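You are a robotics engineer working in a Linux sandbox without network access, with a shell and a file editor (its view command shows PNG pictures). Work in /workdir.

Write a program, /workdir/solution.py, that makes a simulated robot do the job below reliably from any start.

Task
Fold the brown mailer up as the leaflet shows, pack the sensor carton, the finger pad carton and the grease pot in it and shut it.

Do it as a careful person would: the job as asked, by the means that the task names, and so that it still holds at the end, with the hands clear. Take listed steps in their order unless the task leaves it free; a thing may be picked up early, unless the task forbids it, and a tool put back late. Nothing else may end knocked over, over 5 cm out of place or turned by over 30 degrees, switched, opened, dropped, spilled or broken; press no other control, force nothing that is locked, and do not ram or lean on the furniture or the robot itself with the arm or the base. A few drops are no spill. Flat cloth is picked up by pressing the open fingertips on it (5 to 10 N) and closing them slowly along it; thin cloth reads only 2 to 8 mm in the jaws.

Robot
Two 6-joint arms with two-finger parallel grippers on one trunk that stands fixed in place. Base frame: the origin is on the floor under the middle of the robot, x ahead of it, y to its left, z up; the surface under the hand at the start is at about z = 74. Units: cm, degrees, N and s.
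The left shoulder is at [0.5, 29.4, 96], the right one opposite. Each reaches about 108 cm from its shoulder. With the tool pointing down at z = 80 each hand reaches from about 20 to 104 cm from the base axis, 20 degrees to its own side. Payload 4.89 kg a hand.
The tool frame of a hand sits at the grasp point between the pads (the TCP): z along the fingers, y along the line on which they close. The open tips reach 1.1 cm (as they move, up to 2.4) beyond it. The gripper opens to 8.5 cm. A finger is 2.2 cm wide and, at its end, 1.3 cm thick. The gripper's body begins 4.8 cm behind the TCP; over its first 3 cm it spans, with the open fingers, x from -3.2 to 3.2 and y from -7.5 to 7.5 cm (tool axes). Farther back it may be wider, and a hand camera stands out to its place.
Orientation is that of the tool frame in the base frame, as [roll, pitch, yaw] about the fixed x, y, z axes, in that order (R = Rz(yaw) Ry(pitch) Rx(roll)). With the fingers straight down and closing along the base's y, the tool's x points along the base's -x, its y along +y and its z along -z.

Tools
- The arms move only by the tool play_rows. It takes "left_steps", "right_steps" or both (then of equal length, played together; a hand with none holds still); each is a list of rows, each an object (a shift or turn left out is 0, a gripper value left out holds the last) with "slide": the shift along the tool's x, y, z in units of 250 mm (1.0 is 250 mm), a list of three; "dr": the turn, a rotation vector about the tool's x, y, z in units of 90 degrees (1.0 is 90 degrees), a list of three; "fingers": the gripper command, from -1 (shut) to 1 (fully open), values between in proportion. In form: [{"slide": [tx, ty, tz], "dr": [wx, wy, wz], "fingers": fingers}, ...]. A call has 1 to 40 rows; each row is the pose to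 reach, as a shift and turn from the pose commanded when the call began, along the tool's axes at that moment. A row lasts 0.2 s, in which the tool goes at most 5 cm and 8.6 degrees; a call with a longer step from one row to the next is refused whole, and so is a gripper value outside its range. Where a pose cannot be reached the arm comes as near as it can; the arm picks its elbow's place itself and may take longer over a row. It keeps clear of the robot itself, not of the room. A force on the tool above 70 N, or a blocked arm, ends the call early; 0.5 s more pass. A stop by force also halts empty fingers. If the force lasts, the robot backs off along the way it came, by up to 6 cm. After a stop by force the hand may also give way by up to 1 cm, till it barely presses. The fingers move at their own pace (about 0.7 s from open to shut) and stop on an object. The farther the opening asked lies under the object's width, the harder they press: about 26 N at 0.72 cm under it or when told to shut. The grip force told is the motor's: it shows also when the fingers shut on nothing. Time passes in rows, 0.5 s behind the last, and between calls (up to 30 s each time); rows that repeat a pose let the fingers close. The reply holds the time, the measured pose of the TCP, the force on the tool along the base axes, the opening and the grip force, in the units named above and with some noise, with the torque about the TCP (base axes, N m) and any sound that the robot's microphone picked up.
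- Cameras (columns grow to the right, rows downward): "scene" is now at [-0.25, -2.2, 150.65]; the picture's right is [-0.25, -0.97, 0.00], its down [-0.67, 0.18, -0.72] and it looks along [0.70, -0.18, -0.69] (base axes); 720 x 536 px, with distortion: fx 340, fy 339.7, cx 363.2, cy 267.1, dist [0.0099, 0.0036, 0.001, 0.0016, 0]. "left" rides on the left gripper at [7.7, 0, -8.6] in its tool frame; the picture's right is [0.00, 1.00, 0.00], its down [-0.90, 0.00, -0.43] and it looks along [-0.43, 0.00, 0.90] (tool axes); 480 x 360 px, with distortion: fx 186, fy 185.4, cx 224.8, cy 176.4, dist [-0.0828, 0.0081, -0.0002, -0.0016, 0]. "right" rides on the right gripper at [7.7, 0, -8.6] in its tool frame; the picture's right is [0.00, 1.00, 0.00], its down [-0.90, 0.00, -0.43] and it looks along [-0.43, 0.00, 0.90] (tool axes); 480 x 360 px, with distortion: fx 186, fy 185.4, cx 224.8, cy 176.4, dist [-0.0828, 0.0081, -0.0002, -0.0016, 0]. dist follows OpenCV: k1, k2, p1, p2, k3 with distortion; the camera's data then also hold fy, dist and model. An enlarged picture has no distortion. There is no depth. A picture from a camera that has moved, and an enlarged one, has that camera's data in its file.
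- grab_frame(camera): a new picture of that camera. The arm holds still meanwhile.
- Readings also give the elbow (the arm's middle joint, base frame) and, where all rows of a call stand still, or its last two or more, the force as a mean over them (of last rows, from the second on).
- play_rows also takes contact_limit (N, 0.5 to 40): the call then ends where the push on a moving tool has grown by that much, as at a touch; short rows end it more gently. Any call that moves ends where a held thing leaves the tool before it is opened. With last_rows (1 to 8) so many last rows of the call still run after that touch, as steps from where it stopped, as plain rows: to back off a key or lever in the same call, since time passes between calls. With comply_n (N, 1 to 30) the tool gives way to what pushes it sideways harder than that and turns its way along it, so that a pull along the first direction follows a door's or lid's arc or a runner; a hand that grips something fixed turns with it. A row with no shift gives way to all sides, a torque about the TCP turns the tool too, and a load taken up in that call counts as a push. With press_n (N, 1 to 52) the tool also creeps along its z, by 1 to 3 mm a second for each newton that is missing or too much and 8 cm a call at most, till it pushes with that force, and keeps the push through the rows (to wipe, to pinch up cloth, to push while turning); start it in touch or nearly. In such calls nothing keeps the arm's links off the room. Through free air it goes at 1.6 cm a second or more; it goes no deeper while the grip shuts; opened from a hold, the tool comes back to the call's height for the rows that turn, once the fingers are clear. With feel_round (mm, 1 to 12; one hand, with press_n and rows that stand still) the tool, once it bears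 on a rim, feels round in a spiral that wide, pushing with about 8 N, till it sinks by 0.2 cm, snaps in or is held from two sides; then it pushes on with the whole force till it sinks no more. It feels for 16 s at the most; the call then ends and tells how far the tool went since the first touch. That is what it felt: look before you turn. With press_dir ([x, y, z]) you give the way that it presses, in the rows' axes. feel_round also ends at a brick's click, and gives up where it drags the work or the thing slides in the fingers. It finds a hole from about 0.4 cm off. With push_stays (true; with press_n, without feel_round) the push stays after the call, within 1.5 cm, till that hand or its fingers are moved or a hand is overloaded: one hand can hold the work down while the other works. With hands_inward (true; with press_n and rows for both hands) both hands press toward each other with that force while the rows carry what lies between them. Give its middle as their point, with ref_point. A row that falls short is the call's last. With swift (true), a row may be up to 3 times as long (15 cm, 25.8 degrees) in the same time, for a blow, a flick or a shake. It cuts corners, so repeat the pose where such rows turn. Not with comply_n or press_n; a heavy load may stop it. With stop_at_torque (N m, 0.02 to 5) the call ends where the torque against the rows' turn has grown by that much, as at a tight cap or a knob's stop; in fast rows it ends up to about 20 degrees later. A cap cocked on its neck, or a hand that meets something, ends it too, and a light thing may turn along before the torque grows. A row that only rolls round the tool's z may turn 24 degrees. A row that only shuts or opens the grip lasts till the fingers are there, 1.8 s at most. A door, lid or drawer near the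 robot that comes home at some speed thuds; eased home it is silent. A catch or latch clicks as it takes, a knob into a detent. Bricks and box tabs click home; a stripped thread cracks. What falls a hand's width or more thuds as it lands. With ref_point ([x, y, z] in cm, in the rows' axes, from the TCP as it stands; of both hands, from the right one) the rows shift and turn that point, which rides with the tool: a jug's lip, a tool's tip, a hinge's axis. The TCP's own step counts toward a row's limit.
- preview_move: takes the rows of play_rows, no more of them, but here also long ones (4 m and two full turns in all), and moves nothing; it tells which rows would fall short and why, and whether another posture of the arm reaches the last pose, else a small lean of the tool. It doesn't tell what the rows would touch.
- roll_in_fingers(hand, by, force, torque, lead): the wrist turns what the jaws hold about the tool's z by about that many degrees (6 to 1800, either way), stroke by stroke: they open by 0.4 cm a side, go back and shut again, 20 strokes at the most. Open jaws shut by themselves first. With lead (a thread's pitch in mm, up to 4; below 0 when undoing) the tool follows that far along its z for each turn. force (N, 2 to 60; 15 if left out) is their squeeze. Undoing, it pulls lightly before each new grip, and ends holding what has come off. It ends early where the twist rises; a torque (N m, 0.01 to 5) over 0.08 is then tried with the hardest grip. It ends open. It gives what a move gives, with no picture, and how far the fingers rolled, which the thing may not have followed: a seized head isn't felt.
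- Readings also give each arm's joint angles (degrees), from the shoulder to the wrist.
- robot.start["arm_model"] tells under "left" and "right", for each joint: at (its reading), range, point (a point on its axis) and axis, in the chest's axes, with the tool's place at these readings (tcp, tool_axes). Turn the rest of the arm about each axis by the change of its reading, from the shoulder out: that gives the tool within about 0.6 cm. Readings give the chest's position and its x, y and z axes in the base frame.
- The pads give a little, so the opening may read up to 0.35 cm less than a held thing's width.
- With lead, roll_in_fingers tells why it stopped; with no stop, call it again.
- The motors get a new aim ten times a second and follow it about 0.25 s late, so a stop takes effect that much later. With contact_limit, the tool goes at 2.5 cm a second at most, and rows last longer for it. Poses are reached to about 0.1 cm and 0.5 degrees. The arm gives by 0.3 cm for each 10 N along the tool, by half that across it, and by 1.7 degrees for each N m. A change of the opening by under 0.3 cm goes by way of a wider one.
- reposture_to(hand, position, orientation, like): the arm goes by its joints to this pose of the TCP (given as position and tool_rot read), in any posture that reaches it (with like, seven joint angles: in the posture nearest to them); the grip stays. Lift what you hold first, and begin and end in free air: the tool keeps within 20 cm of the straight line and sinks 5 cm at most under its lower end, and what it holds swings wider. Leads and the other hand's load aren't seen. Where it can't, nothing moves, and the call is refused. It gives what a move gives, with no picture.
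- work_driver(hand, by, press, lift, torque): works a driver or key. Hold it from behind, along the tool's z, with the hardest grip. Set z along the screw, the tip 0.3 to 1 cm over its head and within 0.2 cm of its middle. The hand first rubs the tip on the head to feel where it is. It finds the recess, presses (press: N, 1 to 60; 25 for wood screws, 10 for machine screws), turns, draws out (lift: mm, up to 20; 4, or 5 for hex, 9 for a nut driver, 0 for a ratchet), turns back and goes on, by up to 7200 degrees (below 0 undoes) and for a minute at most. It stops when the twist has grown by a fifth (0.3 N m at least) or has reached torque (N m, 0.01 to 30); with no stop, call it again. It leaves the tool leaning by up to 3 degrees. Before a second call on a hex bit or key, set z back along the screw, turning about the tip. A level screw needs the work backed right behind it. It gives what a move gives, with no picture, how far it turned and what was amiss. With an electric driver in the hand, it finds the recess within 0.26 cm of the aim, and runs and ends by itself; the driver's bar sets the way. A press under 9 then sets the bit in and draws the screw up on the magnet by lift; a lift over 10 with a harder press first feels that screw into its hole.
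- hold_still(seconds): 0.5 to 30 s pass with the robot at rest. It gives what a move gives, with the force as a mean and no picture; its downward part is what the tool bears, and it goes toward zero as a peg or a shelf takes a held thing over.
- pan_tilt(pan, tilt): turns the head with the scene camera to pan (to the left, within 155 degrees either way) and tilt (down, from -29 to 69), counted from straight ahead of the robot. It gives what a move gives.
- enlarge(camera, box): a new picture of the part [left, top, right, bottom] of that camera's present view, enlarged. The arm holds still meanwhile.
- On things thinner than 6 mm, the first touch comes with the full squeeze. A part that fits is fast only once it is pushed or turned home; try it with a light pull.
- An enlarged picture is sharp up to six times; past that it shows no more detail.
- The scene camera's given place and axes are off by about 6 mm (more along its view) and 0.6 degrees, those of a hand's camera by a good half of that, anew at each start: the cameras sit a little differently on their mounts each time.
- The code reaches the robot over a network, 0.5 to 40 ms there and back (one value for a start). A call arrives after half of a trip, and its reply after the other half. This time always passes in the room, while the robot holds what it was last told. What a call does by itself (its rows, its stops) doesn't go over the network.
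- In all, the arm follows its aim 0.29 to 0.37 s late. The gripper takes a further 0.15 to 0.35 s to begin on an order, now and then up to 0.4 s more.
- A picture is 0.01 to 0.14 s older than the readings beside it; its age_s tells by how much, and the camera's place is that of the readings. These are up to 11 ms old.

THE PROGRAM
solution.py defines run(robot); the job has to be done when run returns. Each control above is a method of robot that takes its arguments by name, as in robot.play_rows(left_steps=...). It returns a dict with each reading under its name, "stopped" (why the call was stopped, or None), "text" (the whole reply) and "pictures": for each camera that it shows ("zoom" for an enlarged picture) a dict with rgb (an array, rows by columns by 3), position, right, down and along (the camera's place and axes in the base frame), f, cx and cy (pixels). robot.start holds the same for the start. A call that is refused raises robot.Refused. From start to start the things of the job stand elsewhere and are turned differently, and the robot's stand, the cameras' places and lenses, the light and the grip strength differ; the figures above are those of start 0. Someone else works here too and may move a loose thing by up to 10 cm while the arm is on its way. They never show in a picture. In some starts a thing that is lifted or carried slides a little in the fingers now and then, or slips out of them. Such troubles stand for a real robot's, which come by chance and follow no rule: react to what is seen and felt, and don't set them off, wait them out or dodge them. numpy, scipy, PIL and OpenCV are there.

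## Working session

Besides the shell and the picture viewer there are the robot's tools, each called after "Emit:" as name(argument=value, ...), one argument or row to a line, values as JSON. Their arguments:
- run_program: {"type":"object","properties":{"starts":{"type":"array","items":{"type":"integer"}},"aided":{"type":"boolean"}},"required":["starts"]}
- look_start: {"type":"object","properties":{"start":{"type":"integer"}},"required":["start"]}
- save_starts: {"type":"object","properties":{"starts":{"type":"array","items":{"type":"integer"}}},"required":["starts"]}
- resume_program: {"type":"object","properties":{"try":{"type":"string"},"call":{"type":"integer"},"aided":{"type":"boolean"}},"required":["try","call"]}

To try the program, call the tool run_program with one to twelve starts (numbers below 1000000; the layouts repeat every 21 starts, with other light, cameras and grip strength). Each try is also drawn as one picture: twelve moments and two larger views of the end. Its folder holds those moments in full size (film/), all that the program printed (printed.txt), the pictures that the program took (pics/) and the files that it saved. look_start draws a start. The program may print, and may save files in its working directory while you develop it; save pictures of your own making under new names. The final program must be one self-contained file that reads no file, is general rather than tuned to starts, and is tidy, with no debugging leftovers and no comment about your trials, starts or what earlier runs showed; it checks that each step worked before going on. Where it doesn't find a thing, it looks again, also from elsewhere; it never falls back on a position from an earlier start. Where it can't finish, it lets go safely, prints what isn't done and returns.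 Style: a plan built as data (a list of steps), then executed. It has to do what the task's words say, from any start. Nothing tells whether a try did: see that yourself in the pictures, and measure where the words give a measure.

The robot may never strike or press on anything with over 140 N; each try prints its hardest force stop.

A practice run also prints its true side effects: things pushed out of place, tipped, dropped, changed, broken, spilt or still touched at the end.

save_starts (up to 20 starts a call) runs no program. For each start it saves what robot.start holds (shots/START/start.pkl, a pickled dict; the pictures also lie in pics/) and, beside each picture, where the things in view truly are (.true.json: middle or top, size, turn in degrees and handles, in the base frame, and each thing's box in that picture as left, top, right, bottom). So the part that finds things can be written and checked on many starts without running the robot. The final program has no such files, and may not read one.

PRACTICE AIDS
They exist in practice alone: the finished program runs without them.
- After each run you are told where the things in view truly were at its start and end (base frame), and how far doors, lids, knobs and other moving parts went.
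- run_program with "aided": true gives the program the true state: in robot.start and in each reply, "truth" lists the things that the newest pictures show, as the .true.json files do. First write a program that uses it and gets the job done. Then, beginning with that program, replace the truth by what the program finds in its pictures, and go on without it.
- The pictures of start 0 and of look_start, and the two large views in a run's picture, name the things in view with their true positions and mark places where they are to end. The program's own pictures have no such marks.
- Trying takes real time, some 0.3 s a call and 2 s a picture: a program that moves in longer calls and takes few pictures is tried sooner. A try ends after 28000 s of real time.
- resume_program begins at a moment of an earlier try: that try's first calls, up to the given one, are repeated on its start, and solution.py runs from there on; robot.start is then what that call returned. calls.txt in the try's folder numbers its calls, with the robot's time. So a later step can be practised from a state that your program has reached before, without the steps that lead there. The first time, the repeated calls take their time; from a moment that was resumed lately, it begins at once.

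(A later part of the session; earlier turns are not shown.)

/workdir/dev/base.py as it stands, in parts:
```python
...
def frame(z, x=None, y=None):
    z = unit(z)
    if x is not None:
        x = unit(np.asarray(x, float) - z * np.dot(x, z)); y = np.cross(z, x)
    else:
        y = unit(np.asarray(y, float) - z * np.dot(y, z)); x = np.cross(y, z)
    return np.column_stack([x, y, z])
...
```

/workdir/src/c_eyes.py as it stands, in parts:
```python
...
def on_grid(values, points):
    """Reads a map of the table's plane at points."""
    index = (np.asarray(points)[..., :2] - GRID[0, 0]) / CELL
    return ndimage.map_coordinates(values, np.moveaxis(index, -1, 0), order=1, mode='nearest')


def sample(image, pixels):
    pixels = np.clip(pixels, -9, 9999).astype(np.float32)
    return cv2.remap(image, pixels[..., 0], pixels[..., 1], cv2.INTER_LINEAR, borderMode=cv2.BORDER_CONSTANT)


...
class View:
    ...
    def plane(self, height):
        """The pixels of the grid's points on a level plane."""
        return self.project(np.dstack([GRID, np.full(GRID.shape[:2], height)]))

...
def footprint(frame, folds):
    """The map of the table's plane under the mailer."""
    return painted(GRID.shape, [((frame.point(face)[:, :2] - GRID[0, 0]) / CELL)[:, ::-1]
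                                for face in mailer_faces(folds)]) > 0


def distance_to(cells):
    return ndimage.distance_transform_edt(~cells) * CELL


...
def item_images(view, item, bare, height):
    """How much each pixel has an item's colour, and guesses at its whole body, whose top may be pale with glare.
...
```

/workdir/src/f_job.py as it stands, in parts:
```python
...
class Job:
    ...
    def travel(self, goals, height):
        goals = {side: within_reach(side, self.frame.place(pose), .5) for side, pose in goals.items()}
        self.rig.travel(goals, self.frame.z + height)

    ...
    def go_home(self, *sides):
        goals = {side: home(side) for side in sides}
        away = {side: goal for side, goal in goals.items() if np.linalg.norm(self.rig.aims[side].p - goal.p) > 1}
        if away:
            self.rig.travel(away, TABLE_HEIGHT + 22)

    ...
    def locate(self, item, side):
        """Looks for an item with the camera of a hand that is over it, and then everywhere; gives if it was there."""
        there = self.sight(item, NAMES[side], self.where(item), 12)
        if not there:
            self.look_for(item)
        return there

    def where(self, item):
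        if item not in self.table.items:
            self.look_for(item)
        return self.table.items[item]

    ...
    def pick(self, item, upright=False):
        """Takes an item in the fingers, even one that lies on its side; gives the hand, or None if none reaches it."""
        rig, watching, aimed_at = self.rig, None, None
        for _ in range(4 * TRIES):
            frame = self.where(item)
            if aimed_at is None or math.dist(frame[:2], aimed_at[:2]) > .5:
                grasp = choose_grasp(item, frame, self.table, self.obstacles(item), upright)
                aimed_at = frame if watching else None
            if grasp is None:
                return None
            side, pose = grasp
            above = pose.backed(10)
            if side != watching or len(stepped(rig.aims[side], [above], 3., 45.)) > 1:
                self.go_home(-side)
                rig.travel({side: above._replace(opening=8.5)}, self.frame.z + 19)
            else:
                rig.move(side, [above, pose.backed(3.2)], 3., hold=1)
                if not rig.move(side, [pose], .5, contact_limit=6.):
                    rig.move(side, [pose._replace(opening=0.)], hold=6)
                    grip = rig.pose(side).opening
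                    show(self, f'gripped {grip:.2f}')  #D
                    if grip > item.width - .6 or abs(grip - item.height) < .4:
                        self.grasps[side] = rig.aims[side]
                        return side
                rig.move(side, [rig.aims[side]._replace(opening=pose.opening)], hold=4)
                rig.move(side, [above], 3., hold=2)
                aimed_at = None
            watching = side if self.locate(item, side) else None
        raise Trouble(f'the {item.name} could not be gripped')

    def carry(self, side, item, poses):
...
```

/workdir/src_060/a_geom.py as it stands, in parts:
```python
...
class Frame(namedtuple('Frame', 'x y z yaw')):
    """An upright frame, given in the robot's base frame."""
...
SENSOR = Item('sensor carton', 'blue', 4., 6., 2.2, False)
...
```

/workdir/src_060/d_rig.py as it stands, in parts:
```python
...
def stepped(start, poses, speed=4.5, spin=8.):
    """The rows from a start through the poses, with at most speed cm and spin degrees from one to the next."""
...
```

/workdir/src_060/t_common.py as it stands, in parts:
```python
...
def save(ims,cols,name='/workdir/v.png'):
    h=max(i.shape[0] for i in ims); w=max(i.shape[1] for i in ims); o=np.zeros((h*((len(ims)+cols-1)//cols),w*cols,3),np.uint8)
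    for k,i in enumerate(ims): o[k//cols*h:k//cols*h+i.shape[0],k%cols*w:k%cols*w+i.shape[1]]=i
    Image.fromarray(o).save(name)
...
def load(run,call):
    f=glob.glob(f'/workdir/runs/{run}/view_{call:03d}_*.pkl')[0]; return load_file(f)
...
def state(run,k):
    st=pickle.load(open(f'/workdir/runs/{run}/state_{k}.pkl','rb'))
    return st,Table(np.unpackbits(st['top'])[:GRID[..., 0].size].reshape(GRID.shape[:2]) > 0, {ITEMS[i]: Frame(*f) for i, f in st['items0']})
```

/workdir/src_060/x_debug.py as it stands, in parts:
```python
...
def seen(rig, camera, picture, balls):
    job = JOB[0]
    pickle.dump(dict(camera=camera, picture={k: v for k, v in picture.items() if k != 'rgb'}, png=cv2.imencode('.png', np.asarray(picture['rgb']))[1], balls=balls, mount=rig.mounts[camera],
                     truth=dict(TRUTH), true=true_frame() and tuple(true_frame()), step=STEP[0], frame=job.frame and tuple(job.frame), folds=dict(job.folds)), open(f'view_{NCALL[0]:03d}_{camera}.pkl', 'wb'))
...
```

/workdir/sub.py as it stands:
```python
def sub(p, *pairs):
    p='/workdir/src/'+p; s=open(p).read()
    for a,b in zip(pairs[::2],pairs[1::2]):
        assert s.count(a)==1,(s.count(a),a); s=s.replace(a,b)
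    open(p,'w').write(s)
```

Emit:
run_program(
  starts=[302,303,304,306,307,309,310,311],
  aided=true,
)

```text
start 302: the program ran to its end; ended at 1255 s after 527 calls; force stops 0; side effects: none; picture: runs/061_start302/film.png
truly, at the start (base frame, cm): brown mailer middle [72.0, -1.6, 74.1], turned -114.0 degrees; sensor carton middle [91.4, -0.9, 75.3], turned 163.0 degrees; brown mailer inside top [72.4, -1.7, 74.2], turned -114.0 degrees; finger pad carton middle [97.3, 21.5, 75.0], turned -97.0 degrees; grease pot middle [44.4, -16.5, 75.2], turned -29.0 degrees; brown mailer right inner wall middle [64.9, -17.3, 74.1], turned to -0.0 degrees (shut 90.0, open 0.0); brown mailer right wall top middle [66.0, -14.8, 74.1], turned to -0.0 degrees (shut 90.0, open 0.0); brown mailer right front ear middle [60.6, -8.5, 74.1], turned to -0.0 degrees (shut 90.0, open 0.0); brown mailer right outer wall middle [67.2, -12.2, 74.1], turned to -0.0 degrees (shut 90.0, open 0.0); brown mailer left front ear middle [69.7, 11.6, 74.1], turned to -0.0 degrees (shut 90.0, open 0.0); brown mailer left inner wall middle [79.2, 14.2, 74.1], turned to -0.0 degrees (shut 90.0, open 0.0); brown mailer right back ear middle [74.3, -14.7, 74.1], turned to 0.0 degrees (shut 90.0, open 0.0); brown mailer left wall top middle [78.0, 11.7, 74.1], turned to -0.0 degrees (shut 90.0, open 0.0); brown mailer left outer wall middle [76.9, 9.1, 74.1], turned to 0.0 degrees (shut 90.0, open 0.0); brown mailer front wall middle [65.0, 1.6, 74.1], turned to -0.0 degrees (shut 90.0, open 0.0); brown mailer right lid wing middle [81.9, -17.2, 74.1], turned to 0.0 degrees (shut 90.0, open 0.0)
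truly, at the end (base frame, cm): brown mailer middle [61.5, -12.4, 74.1], turned -102.0 degrees; shallow arm cover middle [66.5, 66.5, 76.3], turned -135.0 degrees; brown mailer right wall top middle [59.7, -21.1, 79.3], turned to 88.6 degrees (shut 90.0, open 0.0); brown mailer right outer wall middle [59.7, -21.3, 76.7], turned to 89.5 degrees (shut 90.0, open 0.0); masking tape middle [74.5, -62.7, 75.2], turned -135.0 degrees; brown mailer right lid wing middle [59.7, -20.5, 77.2], turned to 88.8 degrees (shut 90.0, open 0.0); brown mailer right inner wall middle [59.8, -20.8, 76.8], turned to 90.6 degrees (shut 90.0, open 0.0)
truly, parts that move: brown mailer right inner wall turns from 90 (shut) to 0 (open) degrees: -0 at the start, -28.8 to 105.7 on the way, 90.6 at the end; brown mailer right wall top turns from 90 (shut) to 0 (open) degrees: -0 at the start, -0 to 97.7 on the way, 88.6 at the end; brown mailer right front ear turns from 90 (shut) to 0 (open) degrees: -0 at the start, -61 to 155.9 on the way, 89.4 at the end; brown mailer right outer wall turns from 90 (shut) to 0 (open) degrees: -0 at the start, -0.3 to 89.9 on the way, 89.5 at the end; brown mailer left front ear turns from 90 (shut) to 0 (open) degrees: -0 at the start, -61 to 160.2 on the way, 89.4 at the end; brown mailer left inner wall turns from 90 (shut) to 0 (open) degrees: -0 at the start, -52.5 to 105.1 on the way, 88 at the end; brown mailer right back ear turns from 90 (shut) to 0 (open) degrees: 0 at the start, -40.7 to 151.3 on the way, 89.5 at the end; brown mailer left wall top turns from 90 (shut) to 0 (open) degrees: -0 at the start, -0 to 114.9 on the way, 91.2 at the end
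The mailer is folded, packed and shut.

start 303: the program ran to its end; ended at 1263 s after 538 calls; force stops 1, the hardest at 70 N; side effects: none; picture: runs/061_start303/film.png
truly, at the start (base frame, cm): brown mailer middle [73.3, -17.4, 74.1], turned 21.0 degrees; sensor carton middle [86.5, 16.3, 75.1], turned 131.0 degrees; brown mailer inside top [73.2, -17.0, 74.2], turned 21.0 degrees; finger pad carton middle [94.0, 11.0, 75.0], turned -41.0 degrees; grease pot middle [58.9, -35.7, 75.2], turned 52.0 degrees; brown mailer left front ear middle [65.8, -28.4, 74.1], turned to -0.0 degrees (shut 90.0, open 0.0); brown mailer left wall top middle [59.8, -22.7, 74.1], turned to -0.0 degrees (shut 90.0, open 0.0); brown mailer left inner wall middle [57.2, -23.7, 74.1], turned to -0.0 degrees (shut 90.0, open 0.0); brown mailer left outer wall middle [62.4, -21.6, 74.1], turned to -0.0 degrees (shut 90.0, open 0.0); brown mailer front wall middle [76.1, -24.5, 74.1], turned to 0.0 degrees (shut 90.0, open 0.0); brown mailer left back ear middle [60.3, -14.4, 74.1], turned to 0.0 degrees (shut 90.0, open 0.0); brown mailer back wall middle [70.5, -10.2, 74.1], turned to -0.0 degrees (shut 90.0, open 0.0); brown mailer right front ear middle [86.3, -20.4, 74.1], turned to -0.0 degrees (shut 90.0, open 0.0); mailer leaflet middle [101.1, -34.8, 87.3], turned -138.0 degrees
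truly, at the end (base frame, cm): brown mailer middle [61.5, -17.0, 74.1], turned -101.0 degrees; brown mailer right wall top middle [59.8, -25.7, 79.3], turned to 90.5 degrees (shut 90.0, open 0.0); brown mailer right outer wall middle [59.8, -26.0, 76.7], turned to 89.5 degrees (shut 90.0, open 0.0); brown mailer right lid wing middle [59.8, -25.1, 77.2], turned to 88.8 degrees (shut 90.0, open 0.0); brown mailer right inner wall middle [59.9, -25.5, 76.8], turned to 88.7 degrees (shut 90.0, open 0.0); shallow arm cover middle [70.0, 62.9, 76.3], turned -135.0 degrees; brown mailer lid middle [61.4, -17.0, 79.1], turned to 90.7 degrees (shut 90.0, open 0.0); brown mailer front wall middle [56.4, -16.1, 76.7], turned to 89.0 degrees (shut 90.0, open 0.0); brown mailer tuck flap middle [56.6, -16.1, 76.6], turned to 88.8 degrees (shut 90.0, open 0.0)
truly, parts that move: brown mailer left front ear turns from 90 (shut) to 0 (open) degrees: -0 at the start, -58.5 to 153.3 on the way, 89.4 at the end; brown mailer left wall top turns from 90 (shut) to 0 (open) degrees: -0 at the start, -0 to 100.1 on the way, 89 at the end; brown mailer left inner wall turns from 90 (shut) to 0 (open) degrees: -0 at the start, -42 to 106.1 on the way, 90.2 at the end; brown mailer left outer wall turns from 90 (shut) to 0 (open) degrees: -0 at the start, -0.3 to 90.2 on the way, 89.5 at the end; brown mailer front wall turns from 90 (shut) to 0 (open) degrees: 0 at the start, 0 to 157.3 on the way, 89 at the end; brown mailer left back ear turns from 90 (shut) to 0 (open) degrees: 0 at the start, -72.8 to 147.7 on the way, 89.5 at the end; brown mailer back wall turns from 90 (shut) to 0 (open) degrees: -0 at the start, -0 to 161.4 on the way, 91.5 at the end; brown mailer right front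 ear turns from 90 (shut) to 0 (open) degrees: -0 at the start, -58.5 to 155.9 on the way, 89.4 at the end
Trying to lock the right side wall: stopped in row 12 (left hand): the force on the tool passed its limit at 70 N (the readings are from after the stop); the commanded pose is now the measured one.
The mailer is folded, packed and shut.

start 304: the program ran to its end; ended at 1195 s after 508 calls; force stops 0; side effects: none; picture: runs/061_start304/film.png
truly, at the start (base frame, cm): brown mailer middle [66.2, -15.5, 74.1], turned -122.0 degrees; sensor carton middle [94.8, -1.0, 75.1], turned -81.0 degrees; brown mailer inside top [66.5, -15.7, 74.2], turned -122.0 degrees; finger pad carton middle [87.6, 19.1, 75.0], turned 163.0 degrees; grease pot middle [69.8, -39.6, 75.2], turned -21.0 degrees; brown mailer right inner wall middle [57.0, -30.2, 74.1], turned to -0.0 degrees (shut 90.0, open 0.0); brown mailer right back ear middle [66.7, -28.9, 74.1], turned to 0.0 degrees (shut 90.0, open 0.0); brown mailer right wall top middle [58.5, -27.8, 74.1], turned to -0.0 degrees (shut 90.0, open 0.0); brown mailer right outer wall middle [60.0, -25.4, 74.1], turned to -0.0 degrees (shut 90.0, open 0.0); brown mailer right lid wing middle [73.9, -32.3, 74.1], turned to 0.0 degrees (shut 90.0, open 0.0); brown mailer left front ear middle [65.6, -2.2, 74.1], turned to -0.0 degrees (shut 90.0, open 0.0); brown mailer right front ear middle [53.9, -20.9, 74.1], turned to -0.0 degrees (shut 90.0, open 0.0); brown mailer left inner wall middle [75.3, -0.8, 74.1], turned to -0.0 degrees (shut 90.0, open 0.0); brown mailer left wall top middle [73.9, -3.2, 74.1], turned to -0.0 degrees (shut 90.0, open 0.0); brown mailer back wall middle [72.7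, -19.6, 74.1], turned to -0.0 degrees (shut 90.0, open 0.0); brown mailer left outer wall middle [72.4, -5.6, 74.1], turned to -0.0 degrees (shut 90.0, open 0.0)
truly, at the end (base frame, cm): brown mailer middle [59.4, -22.4, 74.1], turned -100.0 degrees; brown mailer right wall top middle [57.8, -31.2, 79.3], turned to 88.0 degrees (shut 90.0, open 0.0); brown mailer right outer wall middle [57.7, -31.4, 76.7], turned to 89.5 degrees (shut 90.0, open 0.0); brown mailer right lid wing middle [57.8, -30.6, 77.2], turned to 88.8 degrees (shut 90.0, open 0.0); brown mailer right inner wall middle [57.8, -30.9, 76.8], turned to 91.2 degrees (shut 90.0, open 0.0); shallow arm cover middle [66.5, 59.4, 76.3], turned -135.0 degrees; brown mailer lid middle [59.3, -22.4, 79.1], turned to 90.8 degrees (shut 90.0, open 0.0); brown mailer front wall middle [54.3, -21.5, 76.7], turned to 89.0 degrees (shut 90.0, open 0.0); brown mailer tuck flap middle [54.5, -21.6, 76.6], turned to 88.7 degrees (shut 90.0, open 0.0); brown mailer back wall middle [64.3, -23.4, 76.7], turned to 91.5 degrees (shut 90.0, open 0.0); masking tape middle [74.5, -69.8, 75.2], turned -135.0 degrees
truly, parts that move: brown mailer right inner wall turns from 90 (shut) to 0 (open) degrees: -0 at the start, -29 to 106 on the way, 91.2 at the end; brown mailer right back ear turns from 90 (shut) to 0 (open) degrees: 0 at the start, -41.4 to 148.7 on the way, 89.5 at the end; brown mailer right wall top turns from 90 (shut) to 0 (open) degrees: -0 at the start, -0 to 95.3 on the way, 88 at the end; brown mailer right outer wall turns from 90 (shut) to 0 (open) degrees: -0 at the start, -0.3 to 89.7 on the way, 89.5 at the end; brown mailer right lid wing turns from 90 (shut) to 0 (open) degrees: 0 at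 the start, 0 to 146.2 on the way, 88.8 at the end; brown mailer left front ear turns from 90 (shut) to 0 (open) degrees: -0 at the start, -52.9 to 157.8 on the way, 89.4 at the end; brown mailer right front ear turns from 90 (shut) to 0 (open) degrees: -0 at the start, -52.9 to 157.5 on the way, 89.4 at the end; brown mailer left inner wall turns from 90 (shut) to 0 (open) degrees: -0 at the start, -52 to 96.4 on the way, 89.6 at the end
The mailer is folded, packed and shut.

start 306: the program ran to its end; ended at 1088 s after 461 calls; force stops 0; side effects: none; picture: runs/061_start306/film.png
truly, at the start (base frame, cm): brown mailer middle [64.6, 37.9, 74.1], turned -114.0 degrees; sensor carton middle [54.9, 72.5, 75.1], turned 137.0 degrees; brown mailer inside top [65.0, 37.7, 74.2], turned -114.0 degrees; finger pad carton middle [81.7, 70.7, 75.0], turned -57.0 degrees; grease pot middle [69.2, 6.8, 75.2], turned -130.0 degrees; brown mailer left front ear middle [62.3, 51.1, 74.1], turned to -0.0 degrees (shut 90.0, open 0.0); brown mailer front wall middle [57.6, 41.1, 74.1], turned to 0.0 degrees (shut 90.0, open 0.0); brown mailer left outer wall middle [69.4, 48.5, 74.1], turned to -0.0 degrees (shut 90.0, open 0.0); brown mailer left wall top middle [70.6, 51.1, 74.1], turned to -0.0 degrees (shut 90.0, open 0.0); brown mailer left inner wall middle [71.7, 53.6, 74.1], turned to -0.0 degrees (shut 90.0, open 0.0); brown mailer right front ear middle [53.2, 30.9, 74.1], turned to -0.0 degrees (shut 90.0, open 0.0); brown mailer right inner wall middle [57.5, 22.1, 74.1], turned to -0.0 degrees (shut 90.0, open 0.0); brown mailer left back ear middle [76.0, 44.8, 74.1], turned to 0.0 degrees (shut 90.0, open 0.0); brown mailer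 right wall top middle [58.6, 24.7, 74.1], turned to -0.0 degrees (shut 90.0, open 0.0); brown mailer back wall middle [71.6, 34.7, 74.1], turned to -0.0 degrees (shut 90.0, open 0.0); brown mailer right outer wall middle [59.8, 27.2, 74.1], turned to -0.0 degrees (shut 90.0, open 0.0)
truly, at the end (base frame, cm): brown mailer middle [60.3, 25.5, 74.1], turned -78.0 degrees; brown mailer left wall top middle [58.4, 34.2, 79.3], turned to 88.9 degrees (shut 90.0, open 0.0); brown mailer left outer wall middle [58.4, 34.4, 76.7], turned to 89.5 degrees (shut 90.0, open 0.0); brown mailer left lid wing middle [58.5, 33.6, 77.2], turned to 89.0 degrees (shut 90.0, open 0.0); brown mailer left inner wall middle [58.5, 33.9, 76.8], turned to 90.2 degrees (shut 90.0, open 0.0); brown mailer lid middle [60.3, 25.5, 79.1], turned to 90.8 degrees (shut 90.0, open 0.0); brown mailer front wall middle [55.3, 24.4, 76.7], turned to 89.0 degrees (shut 90.0, open 0.0); brown mailer tuck flap middle [55.5, 24.5, 76.6], turned to 88.8 degrees (shut 90.0, open 0.0); brown mailer back wall middle [65.3, 26.6, 76.7], turned to 91.4 degrees (shut 90.0, open 0.0); brown mailer right wall top middle [62.2, 16.8, 79.3], turned to 89.0 degrees (shut 90.0, open 0.0); brown mailer right lid wing middle [62.0, 17.4, 77.2], turned to 88.8 degrees (shut 90.0, open 0.0)
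truly, parts that move: brown mailer left front ear turns from 90 (shut) to 0 (open) degrees: -0 at the start, -60.6 to 156.2 on the way, 89.4 at the end; brown mailer front wall turns from 90 (shut) to 0 (open) degrees: 0 at the start, 0 to 157.9 on the way, 89 at the end; brown mailer left outer wall turns from 90 (shut) to 0 (open) degrees: -0 at the start, -0.3 to 89.8 on the way, 89.5 at the end; brown mailer left wall top turns from 90 (shut) to 0 (open) degrees: -0 at the start, -0 to 106.9 on the way, 88.9 at the end; brown mailer left inner wall turns from 90 (shut) to 0 (open) degrees: -0 at the start, -44.7 to 93.5 on the way, 90.2 at the end; brown mailer right front ear turns from 90 (shut) to 0 (open) degrees: -0 at the start, -60.6 to 155.2 on the way, 89.4 at the end; brown mailer right inner wall turns from 90 (shut) to 0 (open) degrees: -0 at the start, -51.9 to 92.3 on the way, 90.2 at the end; brown mailer left back ear turns from 90 (shut) to 0 (open) degrees: 0 at the start, -41.8 to 152.6 on the way, 89.5 at the end
The mailer is folded, packed and shut.

start 307: the program ran to its end; ended at 1178 s after 489 calls; force stops 0; side effects: none; picture: runs/061_start307/film.png
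truly, at the start (base frame, cm): brown mailer middle [77.7, -16.5, 74.1], turned 70.0 degrees; sensor carton middle [84.3, 7.9, 75.1], turned -88.0 degrees; brown mailer inside top [77.4, -16.4, 74.2], turned 70.0 degrees; finger pad carton middle [96.0, 10.7, 75.0], turned 144.0 degrees; grease pot middle [51.8, -25.1, 75.2], turned -15.0 degrees; brown mailer left lid wing middle [59.8, -20.8, 74.1], turned to 0.0 degrees (shut 90.0, open 0.0); brown mailer left back ear middle [66.9, -24.3, 74.1], turned to 0.0 degrees (shut 90.0, open 0.0); brown mailer left inner wall middle [71.9, -32.8, 74.1], turned to -0.0 degrees (shut 90.0, open 0.0); brown mailer left wall top middle [72.8, -30.2, 74.1], turned to -0.0 degrees (shut 90.0, open 0.0); brown mailer left outer wall middle [73.8, -27.5, 74.1], turned to -0.0 degrees (shut 90.0, open 0.0); brown mailer right lid wing middle [66.7, -1.7, 74.1], turned to 0.0 degrees (shut 90.0, open 0.0); brown mailer lid middle [63.3, -11.3, 74.1], turned to -0.0 degrees (shut 90.0, open 0.0); brown mailer tuck flap middle [56.5, -8.8, 74.1], turned to -0.0 degrees (shut 90.0, open 0.0); brown mailer back wall middle [70.5, -13.9, 74.1], turned to -0.0 degrees (shut 90.0, open 0.0); brown mailer left front ear middle [81.1, -29.4, 74.1], turned to -0.0 degrees (shut 90.0, open 0.0); brown mailer right back ear middle [74.4, -3.5, 74.1], turned to 0.0 degrees (shut 90.0, open 0.0)
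truly, at the end (base frame, cm): brown mailer middle [60.1, -19.8, 74.1], turned -104.0 degrees; sensor carton middle [60.7, -5.0, 75.1], turned -44.0 degrees; brown mailer inside top [60.5, -19.9, 74.2], turned -104.0 degrees; finger pad carton middle [89.6, 16.2, 75.0], turned 144.0 degrees; grease pot middle [64.0, -61.0, 75.2], turned -14.0 degrees; brown mailer right lid wing middle [66.4, -31.7, 83.2], turned to 0.0 degrees (shut 90.0, open 0.0); brown mailer right wall top middle [58.0, -28.4, 79.3], turned to 88.5 degrees (shut 90.0, open 0.0); brown mailer right front ear middle [55.1, -27.7, 76.7], turned to 89.4 degrees (shut 90.0, open 0.0); brown mailer right outer wall middle [58.0, -28.6, 76.7], turned to 89.4 degrees (shut 90.0, open 0.0); brown mailer right inner wall middle [58.1, -28.1, 76.8], turned to 90.7 degrees (shut 90.0, open 0.0); brown mailer right back ear middle [61.1, -29.1, 76.7], turned to 89.4 degrees (shut 90.0, open 0.0); shallow arm cover middle [70.0, 62.9, 76.3], turned -135.0 degrees; brown mailer tuck flap middle [72.6, -22.8, 89.0], turned to 20.0 degrees (shut 90.0, open 0.0); brown mailer lid middle [68.7, -21.8, 83.1], turned to -35.2 degrees (shut 90.0, open 0.0); brown mailer front wall middle [55.0, -18.5, 76.7], turned to 86.8 degrees (shut 90.0, open 0.0); brown mailer back wall middle [65.3, -21.0, 76.7], turned to 85.0 degrees (shut 90.0, open 0.0)
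truly, parts that move: brown mailer left lid wing turns from 90 (shut) to 0 (open) degrees: 0 at the start, 0 to 0.2 on the way, 0.1 at the end; brown mailer left back ear turns from 90 (shut) to 0 (open) degrees: 0 at the start, -72.5 to 149.8 on the way, 89.4 at the end; brown mailer left inner wall turns from 90 (shut) to 0 (open) degrees: -0 at the start, -40.8 to 97.5 on the way, 89.2 at the end; brown mailer left wall top turns from 90 (shut) to 0 (open) degrees: -0 at the start, -0.1 to 99.2 on the way, 90 at the end; brown mailer left outer wall turns from 90 (shut) to 0 (open) degrees: -0 at the start, -0.3 to 90.4 on the way, 89.4 at the end; brown mailer right lid wing turns from 90 (shut) to 0 (open) degrees: 0 at the start, 0 to 0.1 on the way, 0 at the end; brown mailer lid turns from 90 (shut) to 0 (open) degrees: -0 at the start, -71.5 to 8.6 on the way, -35.2 at the end; brown mailer tuck flap turns from 90 (shut) to 0 (open) degrees: -0 at the start, -2.7 to 139.1 on the way, 20 at the end
Trying to pack the sensor carton at the right end: the sensor carton could not be gripped.
Trying to pack the sensor carton at the right end: the sensor carton could not be gripped.
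Trying to pack the sensor carton at the right end: the sensor carton could not be gripped.
Trying to pack the sensor carton at the right end: the sensor carton could not be gripped.
Not done: pack the sensor carton at the right end; pack the finger pad carton at the left end; pack the grease pot between them; draw the items together; fold the lid's wings and tuck flap; shut the lid; square the front wall

start 309: the program ran to its end; ended at 1345 s after 554 calls; force stops 0; side effects: none; picture: runs/061_start309/film.png
truly, at the start (base frame, cm): brown mailer middle [82.4, -3.2, 74.1], turned 74.0 degrees; sensor carton middle [99.5, 22.4, 75.1], turned 119.0 degrees; brown mailer inside top [82.0, -3.1, 74.2], turned 74.0 degrees; finger pad carton middle [106.9, 17.7, 75.0], turned 13.0 degrees; grease pot middle [58.2, -19.6, 75.2], turned -6.0 degrees; brown mailer left inner wall middle [77.6, -19.8, 74.1], turned to -0.0 degrees (shut 90.0, open 0.0); brown mailer left wall top middle [78.4, -17.2, 74.1], turned to -0.0 degrees (shut 90.0, open 0.0); brown mailer left back ear middle [72.1, -11.7, 74.1], turned to 0.0 degrees (shut 90.0, open 0.0); brown mailer right lid wing middle [70.3, 10.8, 74.1], turned to 0.0 degrees (shut 90.0, open 0.0); brown mailer left lid wing middle [64.7, -8.7, 74.1], turned to 0.0 degrees (shut 90.0, open 0.0); brown mailer left outer wall middle [79.2, -14.4, 74.1], turned to -0.0 degrees (shut 90.0, open 0.0); brown mailer right back ear middle [78.2, 9.5, 74.1], turned to 0.0 degrees (shut 90.0, open 0.0); brown mailer left front ear middle [86.6, -15.9, 74.1], turned to -0.0 degrees (shut 90.0, open 0.0); brown mailer right inner wall middle [87.1, 13.4, 74.1], turned to 0.0 degrees (shut 90.0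, open 0.0); brown mailer right wall top middle [86.4, 10.8, 74.1], turned to 0.0 degrees (shut 90.0, open 0.0); brown mailer tuck flap middle [60.7, 3.0, 74.1], turned to -0.0 degrees (shut 90.0, open 0.0)
truly, at the end (base frame, cm): brown mailer middle [62.6, -17.2, 74.1], turned -101.0 degrees; brown mailer right wall top middle [60.9, -25.9, 79.3], turned to 94.0 degrees (shut 90.0, open 0.0); brown mailer right outer wall middle [60.8, -26.1, 76.7], turned to 89.5 degrees (shut 90.0, open 0.0); brown mailer right lid wing middle [60.9, -25.3, 77.2], turned to 89.3 degrees (shut 90.0, open 0.0); brown mailer right inner wall middle [60.9, -25.6, 76.7], turned to 85.2 degrees (shut 90.0, open 0.0); brown mailer lid middle [62.6, -17.2, 79.1], turned to 90.6 degrees (shut 90.0, open 0.0); brown mailer front wall middle [57.6, -16.2, 76.7], turned to 89.0 degrees (shut 90.0, open 0.0)
truly, parts that move: brown mailer left inner wall turns from 90 (shut) to 0 (open) degrees: -0 at the start, -49.8 to 106.6 on the way, 90.4 at the end; brown mailer left wall top turns from 90 (shut) to 0 (open) degrees: -0 at the start, -0.1 to 108.4 on the way, 88.8 at the end; brown mailer left back ear turns from 90 (shut) to 0 (open) degrees: 0 at the start, -59.9 to 161.2 on the way, 89.5 at the end; brown mailer right lid wing turns from 90 (shut) to 0 (open) degrees: 0 at the start, 0 to 150.8 on the way, 89.3 at the end; brown mailer left lid wing turns from 90 (shut) to 0 (open) degrees: 0 at the start, 0 to 151.6 on the way, 89.8 at the end; brown mailer left outer wall turns from 90 (shut) to 0 (open) degrees: -0 at the start, -0.2 to 89.9 on the way, 89.5 at the end; brown mailer right back ear turns from 90 (shut) to 0 (open) degrees: 0 at the start, -32.3 to 153.2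 on the way, 89.5 at the end; brown mailer left front ear turns from 90 (shut) to 0 (open) degrees: -0 at the start, -60.9 to 159.2 on the way, 89.4 at the end
The sensor carton has slipped from the fingers.
The mailer is folded, packed and shut.

start 310: the program ran to its end; ended at 1360 s after 558 calls; force stops 0; side effects: none; picture: runs/061_start310/film.png
truly, at the start (base frame, cm): brown mailer middle [78.5, -18.5, 74.1], turned 18.0 degrees; sensor carton middle [105.7, 16.0, 75.1], turned 149.0 degrees; brown mailer inside top [78.4, -18.1, 74.2], turned 18.0 degrees; finger pad carton middle [89.1, 15.7, 75.0], turned -123.0 degrees; grease pot middle [57.0, -17.7, 75.2], turned -55.0 degrees; brown mailer left front ear middle [70.4, -29.1, 74.1], turned to -0.0 degrees (shut 90.0, open 0.0); brown mailer tuck flap middle [71.4, 2.9, 74.1], turned to -0.0 degrees (shut 90.0, open 0.0); brown mailer left outer wall middle [67.4, -22.2, 74.1], turned to -0.0 degrees (shut 90.0, open 0.0); brown mailer left wall top middle [64.7, -23.0, 74.1], turned to -0.0 degrees (shut 90.0, open 0.0); brown mailer left inner wall middle [62.1, -23.9, 74.1], turned to -0.0 degrees (shut 90.0, open 0.0); brown mailer left lid wing middle [64.0, -7.0, 74.1], turned to 0.0 degrees (shut 90.0, open 0.0); brown mailer front wall middle [80.9, -25.7, 74.1], turned to 0.0 degrees (shut 90.0, open 0.0); brown mailer left back ear middle [65.6, -14.8, 74.1], turned to 0.0 degrees (shut 90.0, open 0.0); brown mailer lid middle [73.7, -4.0, 74.1], turned to -0.0 degrees (shut 90.0, open 0.0); brown mailer back wall middle [76.1, -11.1, 74.1], turned to -0.0 degrees (shut 90.0, open 0.0); brown mailer right front ear middle [91.4, -22.1, 74.1], turned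 to -0.0 degrees (shut 90.0, open 0.0)
truly, at the end (base frame, cm): brown mailer middle [63.1, -14.2, 74.1], turned -104.0 degrees; brown mailer right wall top middle [61.0, -22.8, 79.3], turned to 89.3 degrees (shut 90.0, open 0.0); brown mailer right outer wall middle [60.9, -23.0, 76.7], turned to 89.5 degrees (shut 90.0, open 0.0); brown mailer right lid wing middle [61.0, -22.2, 77.2], turned to 88.8 degrees (shut 90.0, open 0.0); brown mailer right inner wall middle [61.0, -22.5, 76.8], turned to 89.9 degrees (shut 90.0, open 0.0); shallow arm cover middle [73.5, 66.5, 76.3], turned -135.0 degrees
truly, parts that move: brown mailer left front ear turns from 90 (shut) to 0 (open) degrees: -0 at the start, -60.7 to 159.9 on the way, 89.4 at the end; brown mailer tuck flap turns from 90 (shut) to 0 (open) degrees: -0 at the start, -2.6 to 139.6 on the way, 88.8 at the end; brown mailer left outer wall turns from 90 (shut) to 0 (open) degrees: -0 at the start, -0.2 to 90.2 on the way, 89.5 at the end; brown mailer left wall top turns from 90 (shut) to 0 (open) degrees: -0 at the start, -0.1 to 103.8 on the way, 89.4 at the end; brown mailer left inner wall turns from 90 (shut) to 0 (open) degrees: -0 at the start, -45.3 to 95.1 on the way, 89.8 at the end; brown mailer left lid wing turns from 90 (shut) to 0 (open) degrees: 0 at the start, 0 to 149.7 on the way, 88.8 at the end; brown mailer front wall turns from 90 (shut) to 0 (open) degrees: 0 at the start, 0 to 157.9 on the way, 88.5 at the end; brown mailer left back ear turns from 90 (shut) to 0 (open) degrees: 0 at the start, -73.2 to 152 on the way, 89.5 at the end
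Trying to shut the lid: the lid has caught on something.
The mailer is folded, packed and shut.

start 311: the program ran to its end; ended at 1269 s after 518 calls; force stops 0; side effects: none; picture: runs/061_start311/film.png
truly, at the start (base frame, cm): brown mailer middle [49.6, 45.9, 74.1], turned 27.0 degrees; sensor carton middle [47.1, 81.9, 75.1], turned -106.0 degrees; brown mailer inside top [49.5, 46.3, 74.2], turned 27.0 degrees; finger pad carton middle [60.7, 73.9, 75.0], turned 139.0 degrees; grease pot middle [40.0, 24.4, 75.2], turned -58.0 degrees; brown mailer tuck flap middle [39.5, 66.1, 74.1], turned to -0.0 degrees (shut 90.0, open 0.0); brown mailer lid middle [42.8, 59.6, 74.1], turned to -0.0 degrees (shut 90.0, open 0.0); brown mailer left lid wing middle [33.6, 55.1, 74.1], turned to 0.0 degrees (shut 90.0, open 0.0); brown mailer right lid wing middle [51.8, 64.3, 74.1], turned to 0.0 degrees (shut 90.0, open 0.0); brown mailer back wall middle [46.2, 52.8, 74.1], turned to -0.0 degrees (shut 90.0, open 0.0); brown mailer left back ear middle [36.4, 47.7, 74.1], turned to 0.0 degrees (shut 90.0, open 0.0); brown mailer right back ear middle [56.1, 57.6, 74.1], turned to 0.0 degrees (shut 90.0, open 0.0); brown mailer left front ear middle [43.2, 34.2, 74.1], turned to -0.0 degrees (shut 90.0, open 0.0); brown mailer left outer wall middle [39.2, 40.7, 74.1], turned to -0.0 degrees (shut 90.0, open 0.0)
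truly, at the end (base frame, cm): brown mailer middle [46.8, 27.8, 74.1], turned -72.0 degrees; sensor carton middle [48.7, 22.9, 75.3], turned -73.0 degrees; grease pot middle [46.9, 28.2, 75.4], turned -8.0 degrees; brown mailer left wall top middle [44.1, 36.3, 79.3], turned to 90.5 degrees (shut 90.0, open 0.0); brown mailer left lid wing middle [44.2, 35.6, 77.2], turned to 90.3 degrees (shut 90.0, open 0.0); brown mailer left outer wall middle [44.0, 36.5, 76.7], turned to 89.5 degrees (shut 90.0, open 0.0); brown mailer left inner wall middle [44.1, 36.0, 76.8], turned to 88.7 degrees (shut 90.0, open 0.0); brown mailer left front ear middle [41.2, 35.3, 76.6], turned to 89.5 degrees (shut 90.0, open 0.0); brown mailer lid middle [46.8, 27.8, 79.1], turned to 90.7 degrees (shut 90.0, open 0.0); brown mailer back wall middle [51.6, 29.3, 76.7], turned to 91.5 degrees (shut 90.0, open 0.0); brown mailer tuck flap middle [42.1, 26.3, 76.6], turned to 88.8 degrees (shut 90.0, open 0.0); brown mailer front wall middle [41.8, 26.2, 76.7], turned to 88.4 degrees (shut 90.0, open 0.0); brown mailer right wall top middle [49.5, 19.4, 79.3], turned to 88.8 degrees (shut 90.0, open 0.0); brown mailer right lid wing middle [49.2, 19.9, 77.2], turned to 88.8 degrees (shut 90.0, open 0.0); brown mailer right inner wall middle [49.4, 19.6, 76.8], turned to 90.4 degrees (shut 90.0, open 0.0); brown mailer right outer wall middle [49.6, 19.1, 76.7], turned to 89.5 degrees (shut 90.0, open 0.0)
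truly, parts that move: brown mailer tuck flap turns from 90 (shut) to 0 (open) degrees: -0 at the start, -2.1 to 140.4 on the way, 88.8 at the end; brown mailer lid turns from 90 (shut) to 0 (open) degrees: -0 at the start, -73.3 to 90.9 on the way, 90.7 at the end; brown mailer left lid wing turns from 90 (shut) to 0 (open) degrees: 0 at the start, 0 to 152.4 on the way, 90.3 at the end; brown mailer right lid wing turns from 90 (shut) to 0 (open) degrees: 0 at the start, 0 to 146.5 on the way, 88.8 at the end; brown mailer back wall turns from 90 (shut) to 0 (open) degrees: -0 at the start, -0 to 162 on the way, 91.5 at the end; brown mailer left back ear turns from 90 (shut) to 0 (open) degrees: 0 at the start, -41.8 to 154.4 on the way, 89.5 at the end; brown mailer right back ear turns from 90 (shut) to 0 (open) degrees: 0 at the start, -74.5 to 153.1 on the way, 89.5 at the end; brown mailer left front ear turns from 90 (shut) to 0 (open) degrees: -0 at the start, -59.3 to 160.2 on the way, 89.5 at the end
The mailer is folded, packed and shut.
```

```bash
cd /workdir; grep -E 'TROUBLE|SLIP|UNSAFE|out of reach|set free|BESIDE|beside' runs/061_*/log.txt | sed 's/runs.061_//; s/.log.txt//' | cut -c1-160; echo; ./sec 061_start307 12 14 | cut -c1-3500; echo; ./sec 061_start310 18 19; grep -h 'shutting home' runs/061_*/log.txt
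```

```text
start302:PUT BESIDE sensor carton -4.3 -10.5
start302:#286 690s set free [ 5.7 -1.7  0. ]
start302:PUT BESIDE finger pad carton -13.8 0.2
start302:#343 828s set free [-5.7  1.8  0. ] LIW=88 LWT=91
start302:PUT BESIDE grease pot 2.5 -10.2
start303:TROUBLE stopped in row 12 (left hand): the force on the tool passed its limit at 70 N (the readings are from after the stop); the commanded pose is now
start303:PUT BESIDE sensor carton -13.6 -4.0
start303:PUT BESIDE finger pad carton -13.5 -2.4
start303:PUT BESIDE grease pot -3.3 -9.9
start304:PUT BESIDE sensor carton -1.4 -9.2
start304:#276 653s set free [ 5.7 -1.8  0. ]
start304:PUT BESIDE finger pad carton -13.5 0.8
start304:#325 774s set free [-5.7  1.9  0. ]
start304:PUT BESIDE grease pot -4.6 -9.9
start306:PUT BESIDE sensor carton -14.0 -2.6
start306:PUT BESIDE finger pad carton 0.8 -9.7
start306:PUT BESIDE grease pot 12.6 -4.5
start307:PUT BESIDE sensor carton -14.4 -3.2
start307:TROUBLE the sensor carton could not be gripped ['pack:1815', 'put_in:1830', 'pick:1437']
start307:TROUBLE the sensor carton could not be gripped ['pack:1815', 'put_in:1830', 'pick:1437']
start307:TROUBLE the sensor carton could not be gripped ['pack:1815', 'put_in:1830', 'pick:1437']
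start307:TROUBLE the sensor carton could not be gripped ['pack:1815', 'put_in:1830', 'pick:1437']
start309:PUT BESIDE sensor carton -13.2 -3.2
start309:#315 786s set free [-4.1  4.4  0. ]
start309:SLIP sensor carton
start309:PUT BESIDE finger pad carton 3.4 -10.2
start309:PUT BESIDE grease pot 13.5 1.0
start310:PUT BESIDE sensor carton 5.6 -10.1
start310:#320 791s set free [ 5.7 -1.9  0. ]
start310:PUT BESIDE finger pad carton 4.6 -9.2
start310:PUT BESIDE grease pot 13.2 -1.3
start310:TROUBLE the lid has caught on something ['shut_lid:1960', 'ease:1951']
start311:PUT BESIDE sensor carton -13.5 -2.7
start311:#268 651s set free [-5.8  1.6  0. ]
start311:PUT BESIDE finger pad carton 0.4 -9.5
start311:#315 771s set free [ 5.8 -1.7  0. ]
start311:#323 802s set free [ 5.8 -1.7  0. ]
start311:PUT BESIDE grease pot 4.5 -9.6

#277 sight s left 0.94 (84.0 7.8 92.3) e[-0.30 -0.05 0]|280 gripped 3.99 TF=20|PUT BESIDE sensor carton -14.4 -3.2|#285 sight s scene 0.93 (60.4 -4.9 136.2) e[-0.33 0.08 0]|285 at [-14.6 -3.2]|#287 sight s right 0.17 (59.8 1.9 42.3) e[-0.91 6.92 86]|#289 sight s scene 0.93 (60.4 -4.9 136.2) e[-0.32 0.08 0]|#291 sight s right 0.16 (57.6 -6.5 46.6) e[-3.15 -1.53 -89]|#293 sight s scene 0.93 (60.4 -4.9 136.2) e[-0.32 0.08 0]|#295 sight s right 0.17 (59.8 1.8 43.5) e[-0.89 6.85 88]|#297 sight s scene 0.93 (60.4 -4.9 136.1) e[-0.32 0.08 0]|#299 sight s right 0.16 (59.2 2.3 45.5) e[-1.52 7.35 89]|#301 sight s scene 0.93 (60.4 -4.9 136.1) e[-0.32 0.07 0]|#303 sight s right 0.16 (57.5 -6.5 46.3) e[-3.15 -1.49 -90]|#305 sight s scene 0.93 (60.4 -4.9 136.2) e[-0.32 0.08 0]|#307 sight s right 0.17 (60.3 1.4 43.6) e[-0.44 6.37 88]|#309 sight s scene 0.93 (60.4 -4.9 136.2) e[-0.32 0.08 0]|#311 sight s right 0.17 (57.7 -6.5 46.4) e[-3.03 -1.53 -90]|#313 sight s scene 0.93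 (60.4 -4.9 136.2) e[-0.32 0.08 0]|#315 sight s right 0.17 (59.0 2.6 45.6) e[-1.68 7.64 90]|#317 sight s scene 0.93 (60.4 -4.9 136.2) e[-0.32 0.08 0]|#319 sight s right 0.16 (58.8 2.9 44.1) e[-1.91 7.88 88]|#321 sight s scene 0.93 (60.4 -4.9 136.1) e[-0.32 0.07 0]|#323 sight s right 0.17 (59.9 2.2 43.4) e[-0.77 7.23 87]|#325 sight s scene 0.93 (60.4 -4.9 136.2) e[-0.32 0.08 0]|#327 sight s right 0.16 (59.5 2.4 45.5) e[-1.24 7.42 90]|#329 sight s scene 0.93 (60.4 -4.9 136.2) e[-0.32 0.08 0]|#331 sight s right 0.17 (60.0 1.5 42.5) e[-0.67 6.49 87]|#333 sight s scene 0.93 (60.4 -4.9 136.2) e[-0.32 0.07 0]|TROUBLE the sensor carton could not be gripped ['pack:1815', 'put_in:1830', 'pick:1437']|333 failed|334 found 0.80 e[0.03 0.33 -0.6]|335 found 0.80 e[0.04 0.34 -0.5]|336 at [-14.5 -2.8]|#339 sight s right 0.17 (59.4 2.5 45.2) e[-1.27 7.47 89]|#341 sight s scene 0.93 (60.4 -4.9 136.2) e[-0.32 0.08 0]|#343 sight s right 0.17 (60.0 1.5 45.6) e[-0.68 6.55 90]|#345 sight s scene 0.93 (60.4 -4.9 136.2) e[-0.32 0.08 0]|#347 sight s right 0.16 (59.5 2.3 44.2) e[-1.20 7.32 88]|#349 sight s scene 0.93 (60.4 -4.9 136.1) e[-0.32 0.08 0]|#351 sight s right 0.17 (60.1 1.9 45.2) e[-0.63 6.87 89]|#353 sight s scene 0.93 (60.4 -4.9 136.1) e[-0.32 0.07 0]|#355 sight s right 0.17 (59.1 2.6 45.5) e[-1.59 7.59 89]|#357 sight s scene 0.93 (60.4 -4.9 136.1) e[-0.32 0.08 0]|#359 sight s right 0.17 (60.0 1.9 45.5) e[-0.66 6.93 89]|#361 sight s scene 0.93 (60.4 -4.9 136.1) e[-0.32 0.08 0]|#363 sight s right 0.17 (59.7 2.0 43.3) e[-0.96 6.98 87]|#365 sight s scene 0.93 (60.4 -4.9 136.2) e[-0.32 0.08 0]|#367 sight s right 0.16 (57.7 -6.4 45.3) e[-2.99 -1.45 89]|#369 sight s scene 0.93 (60.4 -4.9 136.2) e[-0.32 0.07 0]|#371 sight s right 0.17 (60.2 1.6 44.7) e[-0.51 6.62 89]|#373 sight s scene 0.93 (60.4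 -4.9 136.2) e[-0.32 0.08 0]|#375 sight s right 0.17 (59.3 2.5 45.5) e[-1.42 7.52 89]|#377 sight s scene 0.93 (60.4 -4.9 136.2) e[-0.32 0.08 0]|#379 sight s right 0.16 (57.6 -6.5 46.7) e[-3.13 -1.48 -89]|#381 sight s scene 0.93 (60.4 -4.9 136.1) e[-0.32 0.07 0]|#383 sight s right 0.16 (59.5 2.1 44.3) e[-1.15 7.08 88]|#385 sight s scene 0.93 (60.4 -4.9 136.1) e[-0.32 0.07 0]|TROUBLE the sensor carton could not be gripped ['pack:1815', 'put_in:1830', 'pick:1437']|385 failed|386 found 0.80 e[0.04 0.34 -0.5]|387 found 0.80 e[0.04 0.34 -0.5]|388 at [-14.5 -2.8]|#391 sight s right 0.16 (57.6 -6.4 46.3) e[-3.08 -1.43 -90]|#393 sight s scene 0.93 (60.4 -4.9 136.2) e[-0.32 0.08 0]|#395 sight s right 0.17 (60.3 1.7 46.5) e[-

501 held 0.91 0.40 lF[1 -2 23]|503 shutting L=34|504 shutting L=47|505 shutting|506 shutting rF[2 14 8] L=33 TF=82 e[0.00 -0.34 -2.7]|TROUBLE the lid has caught on something ['shut_lid:1960', 'ease:1951']|506 failed|511 found 0.68 rF[1 0 -0] lF[-0 -0 -0] L=16 TF=63 e[-0.12 0.12 -0.1]| lid 141/0.72 143/0.73 294/0.69 387/1.00 286/0.97 217/0.74|512 found 1.00 87 23 63 e[-0.11 0.13 -0.1]|517 held 0.94 0.39 lF[2 -0 22] BW=92|519 shutting L=30|520 shutting L=49|521 shutting e[-0.14 -0.02 -1.1]|522 shutting TF=70|523 shutting TF=83|524 shutting TF=102|525 shutting rF[0 -2 2] TF=119|526 shutting L=58|527 shutting L=66|528 shutting L=72|529 shutting rF[0 1 2] TF=99|530 shutting L=78|531 shutting L=84 TF=94|532 shutting rF[0 -1 1] L=89 TF=90|533 shutting home|538 found 1.00 lF[-1 -0 0] e[-0.18 0.22 -0.0]| covers -1 99 131 162 197 229 253 276 297 317 335 348 351 349 lines 3.7 6.0|
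#501 1190s shutting home
#513 1199s shutting home
#483 1132s shutting home L=91 TF=88
#436 1024s shutting home rF[0 0 23]
#529 1280s shutting home
#533 1295s shutting home
#493 1204s shutting home
```

```bash
cd /workdir && python3 - <<'EOF'
from sub import sub
sub('f_job.py',
'''        """Takes an item in the fingers, even one that lies on its side; gives the hand, or None if none reaches it."""
        rig, watching, aimed_at = self.rig, None, None
''','''        """Takes an item in the fingers, even one that lies on its side; gives the hand, or None if none reaches it.

        The hand's camera guides the fingers, unless the item is hidden from it; then the head's has to do.
        """
        rig, watching, aimed_at, hidden = self.rig, None, None, False
''',
'''            if side != watching or len(stepped(rig.aims[side], [above], 3., 45.)) > 1:
                self.go_home(-side)
                rig.travel({side: above._replace(opening=8.5)}, self.frame.z + 19)
            else:
''','''            ready = side == watching and len(stepped(rig.aims[side], [above], 3., 45.)) == 1
            if not ready:
                self.go_home(-side)
                rig.travel({side: above._replace(opening=8.5)}, self.frame.z + 19)
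            if ready or hidden:
''',
'''            watching = side if self.locate(item, side) else None
''','''            watching = side if self.locate(item, side) else None
            hidden = not watching and math.dist(self.where(item)[:2], frame[:2]) < 1
''')
EOF
cat > src/t41.py <<'EOF'
v=load('061_start307',287); w=load('061_start307',289); save([cv2.resize(v.lens['rgb'],(480,360)),cv2.resize(w.lens['rgb'],(480,360))],2)
EOF
./ot t41.py; (./ot t9.py 0 2 13 | tail -4 | cut -c1-200); ./build beside
```

```text
0 [g1 h5 in7] [s2 h5 in8] [f2 h5 in25] [s13 h7 in8] [f14 h7 in5] [g15 h7 in7] calls 373 27s
2 [g1 h5 in8] [s13 h7 in10] [f14 h7 in12] [g15 h7 in7] calls 355 23s
13 [g1 h5 in8] [f2 h4 in9] [s13 h7 in12] [f14 h7 in8] [g15 h7 in8] calls 364 30s
2196 lines
```

View /workdir/v.png

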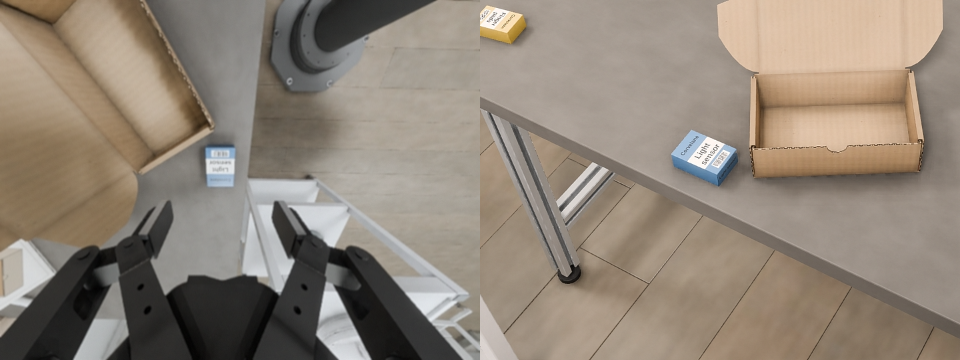

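```bash
cd /workdir && cat > src/t41.py <<'EOF'
run='061_start307'; st,table=state(run,13); v=load(run,287); F=Frame(*v.d['frame'])
bare = table.bare & (table.room > 2) & (distance_to(footprint(F, v.d['folds'])) > 2)
colour,g=item_images(v,SENSOR,bare,74.)
px=v.plane(74.); seen=bare&(sample(v.clear,px)>.99); print(seen.sum())
im=v.lens['rgb'].copy()
for p in px[seen][::3]: cv2.circle(im,tuple(np.round(p).astype(int).tolist()),0,(0,255,0),-1)
save([im,(np.dstack([colour,g[0][0],v.clear])*255).astype(np.uint8)],2)
t=v.d['truth']['sensor carton']; print(on_grid(table.inside,[t['centre']]),on_grid(table.room,[t['centre']]))
EOF
./ot t41.py; sed -n '/^class View/,/def project/p' src/c_eyes.py
```

```text
2460
[4.3894933] [4.3894933]
class View:
    """A picture with its camera's place. The mount is that camera's error: a shift and a turn along its own axes."""

    def __init__(self, camera, picture, mount, balls):
        self.camera, self.mount, self.lens = camera, mount, picture
        self.position = np.array(picture['position'], float)
        self.axes = np.column_stack([picture['right'], picture['down'], picture['along']])
        self.logs = np.log(cv2.GaussianBlur(np.asarray(picture['rgb'], np.float32), (0, 0), .8) + 10)
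        self.tone = self.logs @ np.float32([1, .3, -1])
        self.slopes = slopes_of(self.logs[..., 1])
        self.clear = np.pad(np.ones(np.subtract(self.tone.shape, 4), np.float32), 2)
        centres = (balls[:, :3] - self.position) @ self.axes
        for centre, radius in zip(centres, balls[:, 3] * 1.2):
            if centre[2] > radius * 1.2:
                across = unit(np.cross(centre, (0, 1, 0)))
                rim = [centre + radius * (across * cos(a) + np.cross(unit(centre), across) * sin(a))
                       for a in range(0, 360, 30)]
                self.clear *= 1 - painted(self.clear.shape, [self.pixels(np.array(rim))])

    def pixels(self, rays):
        x, y = (np.clip(rays[..., i] / np.maximum(rays[..., 2], .1), -1.9, 1.9) for i in (0, 1))
        lens = self.lens
        if lens.get('dist') is not None:
            k1, k2, p1, p2, k3 = lens['dist']
            r2 = x * x + y * y
            gain = 1 + r2 * (k1 + r2 * (k2 + r2 * k3))
            x, y = (x * gain + 2 * p1 * x * y + p2 * (r2 + 2 * x * x),
                    y * gain + 2 * p2 * x * y + p1 * (r2 + 2 * y * y))
        return np.stack([lens['cx'] + lens['f'] * x, lens['cy'] + lens.get('fy', lens['f']) * y], -1) - .5

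    def project(self, points, mount=None):
```

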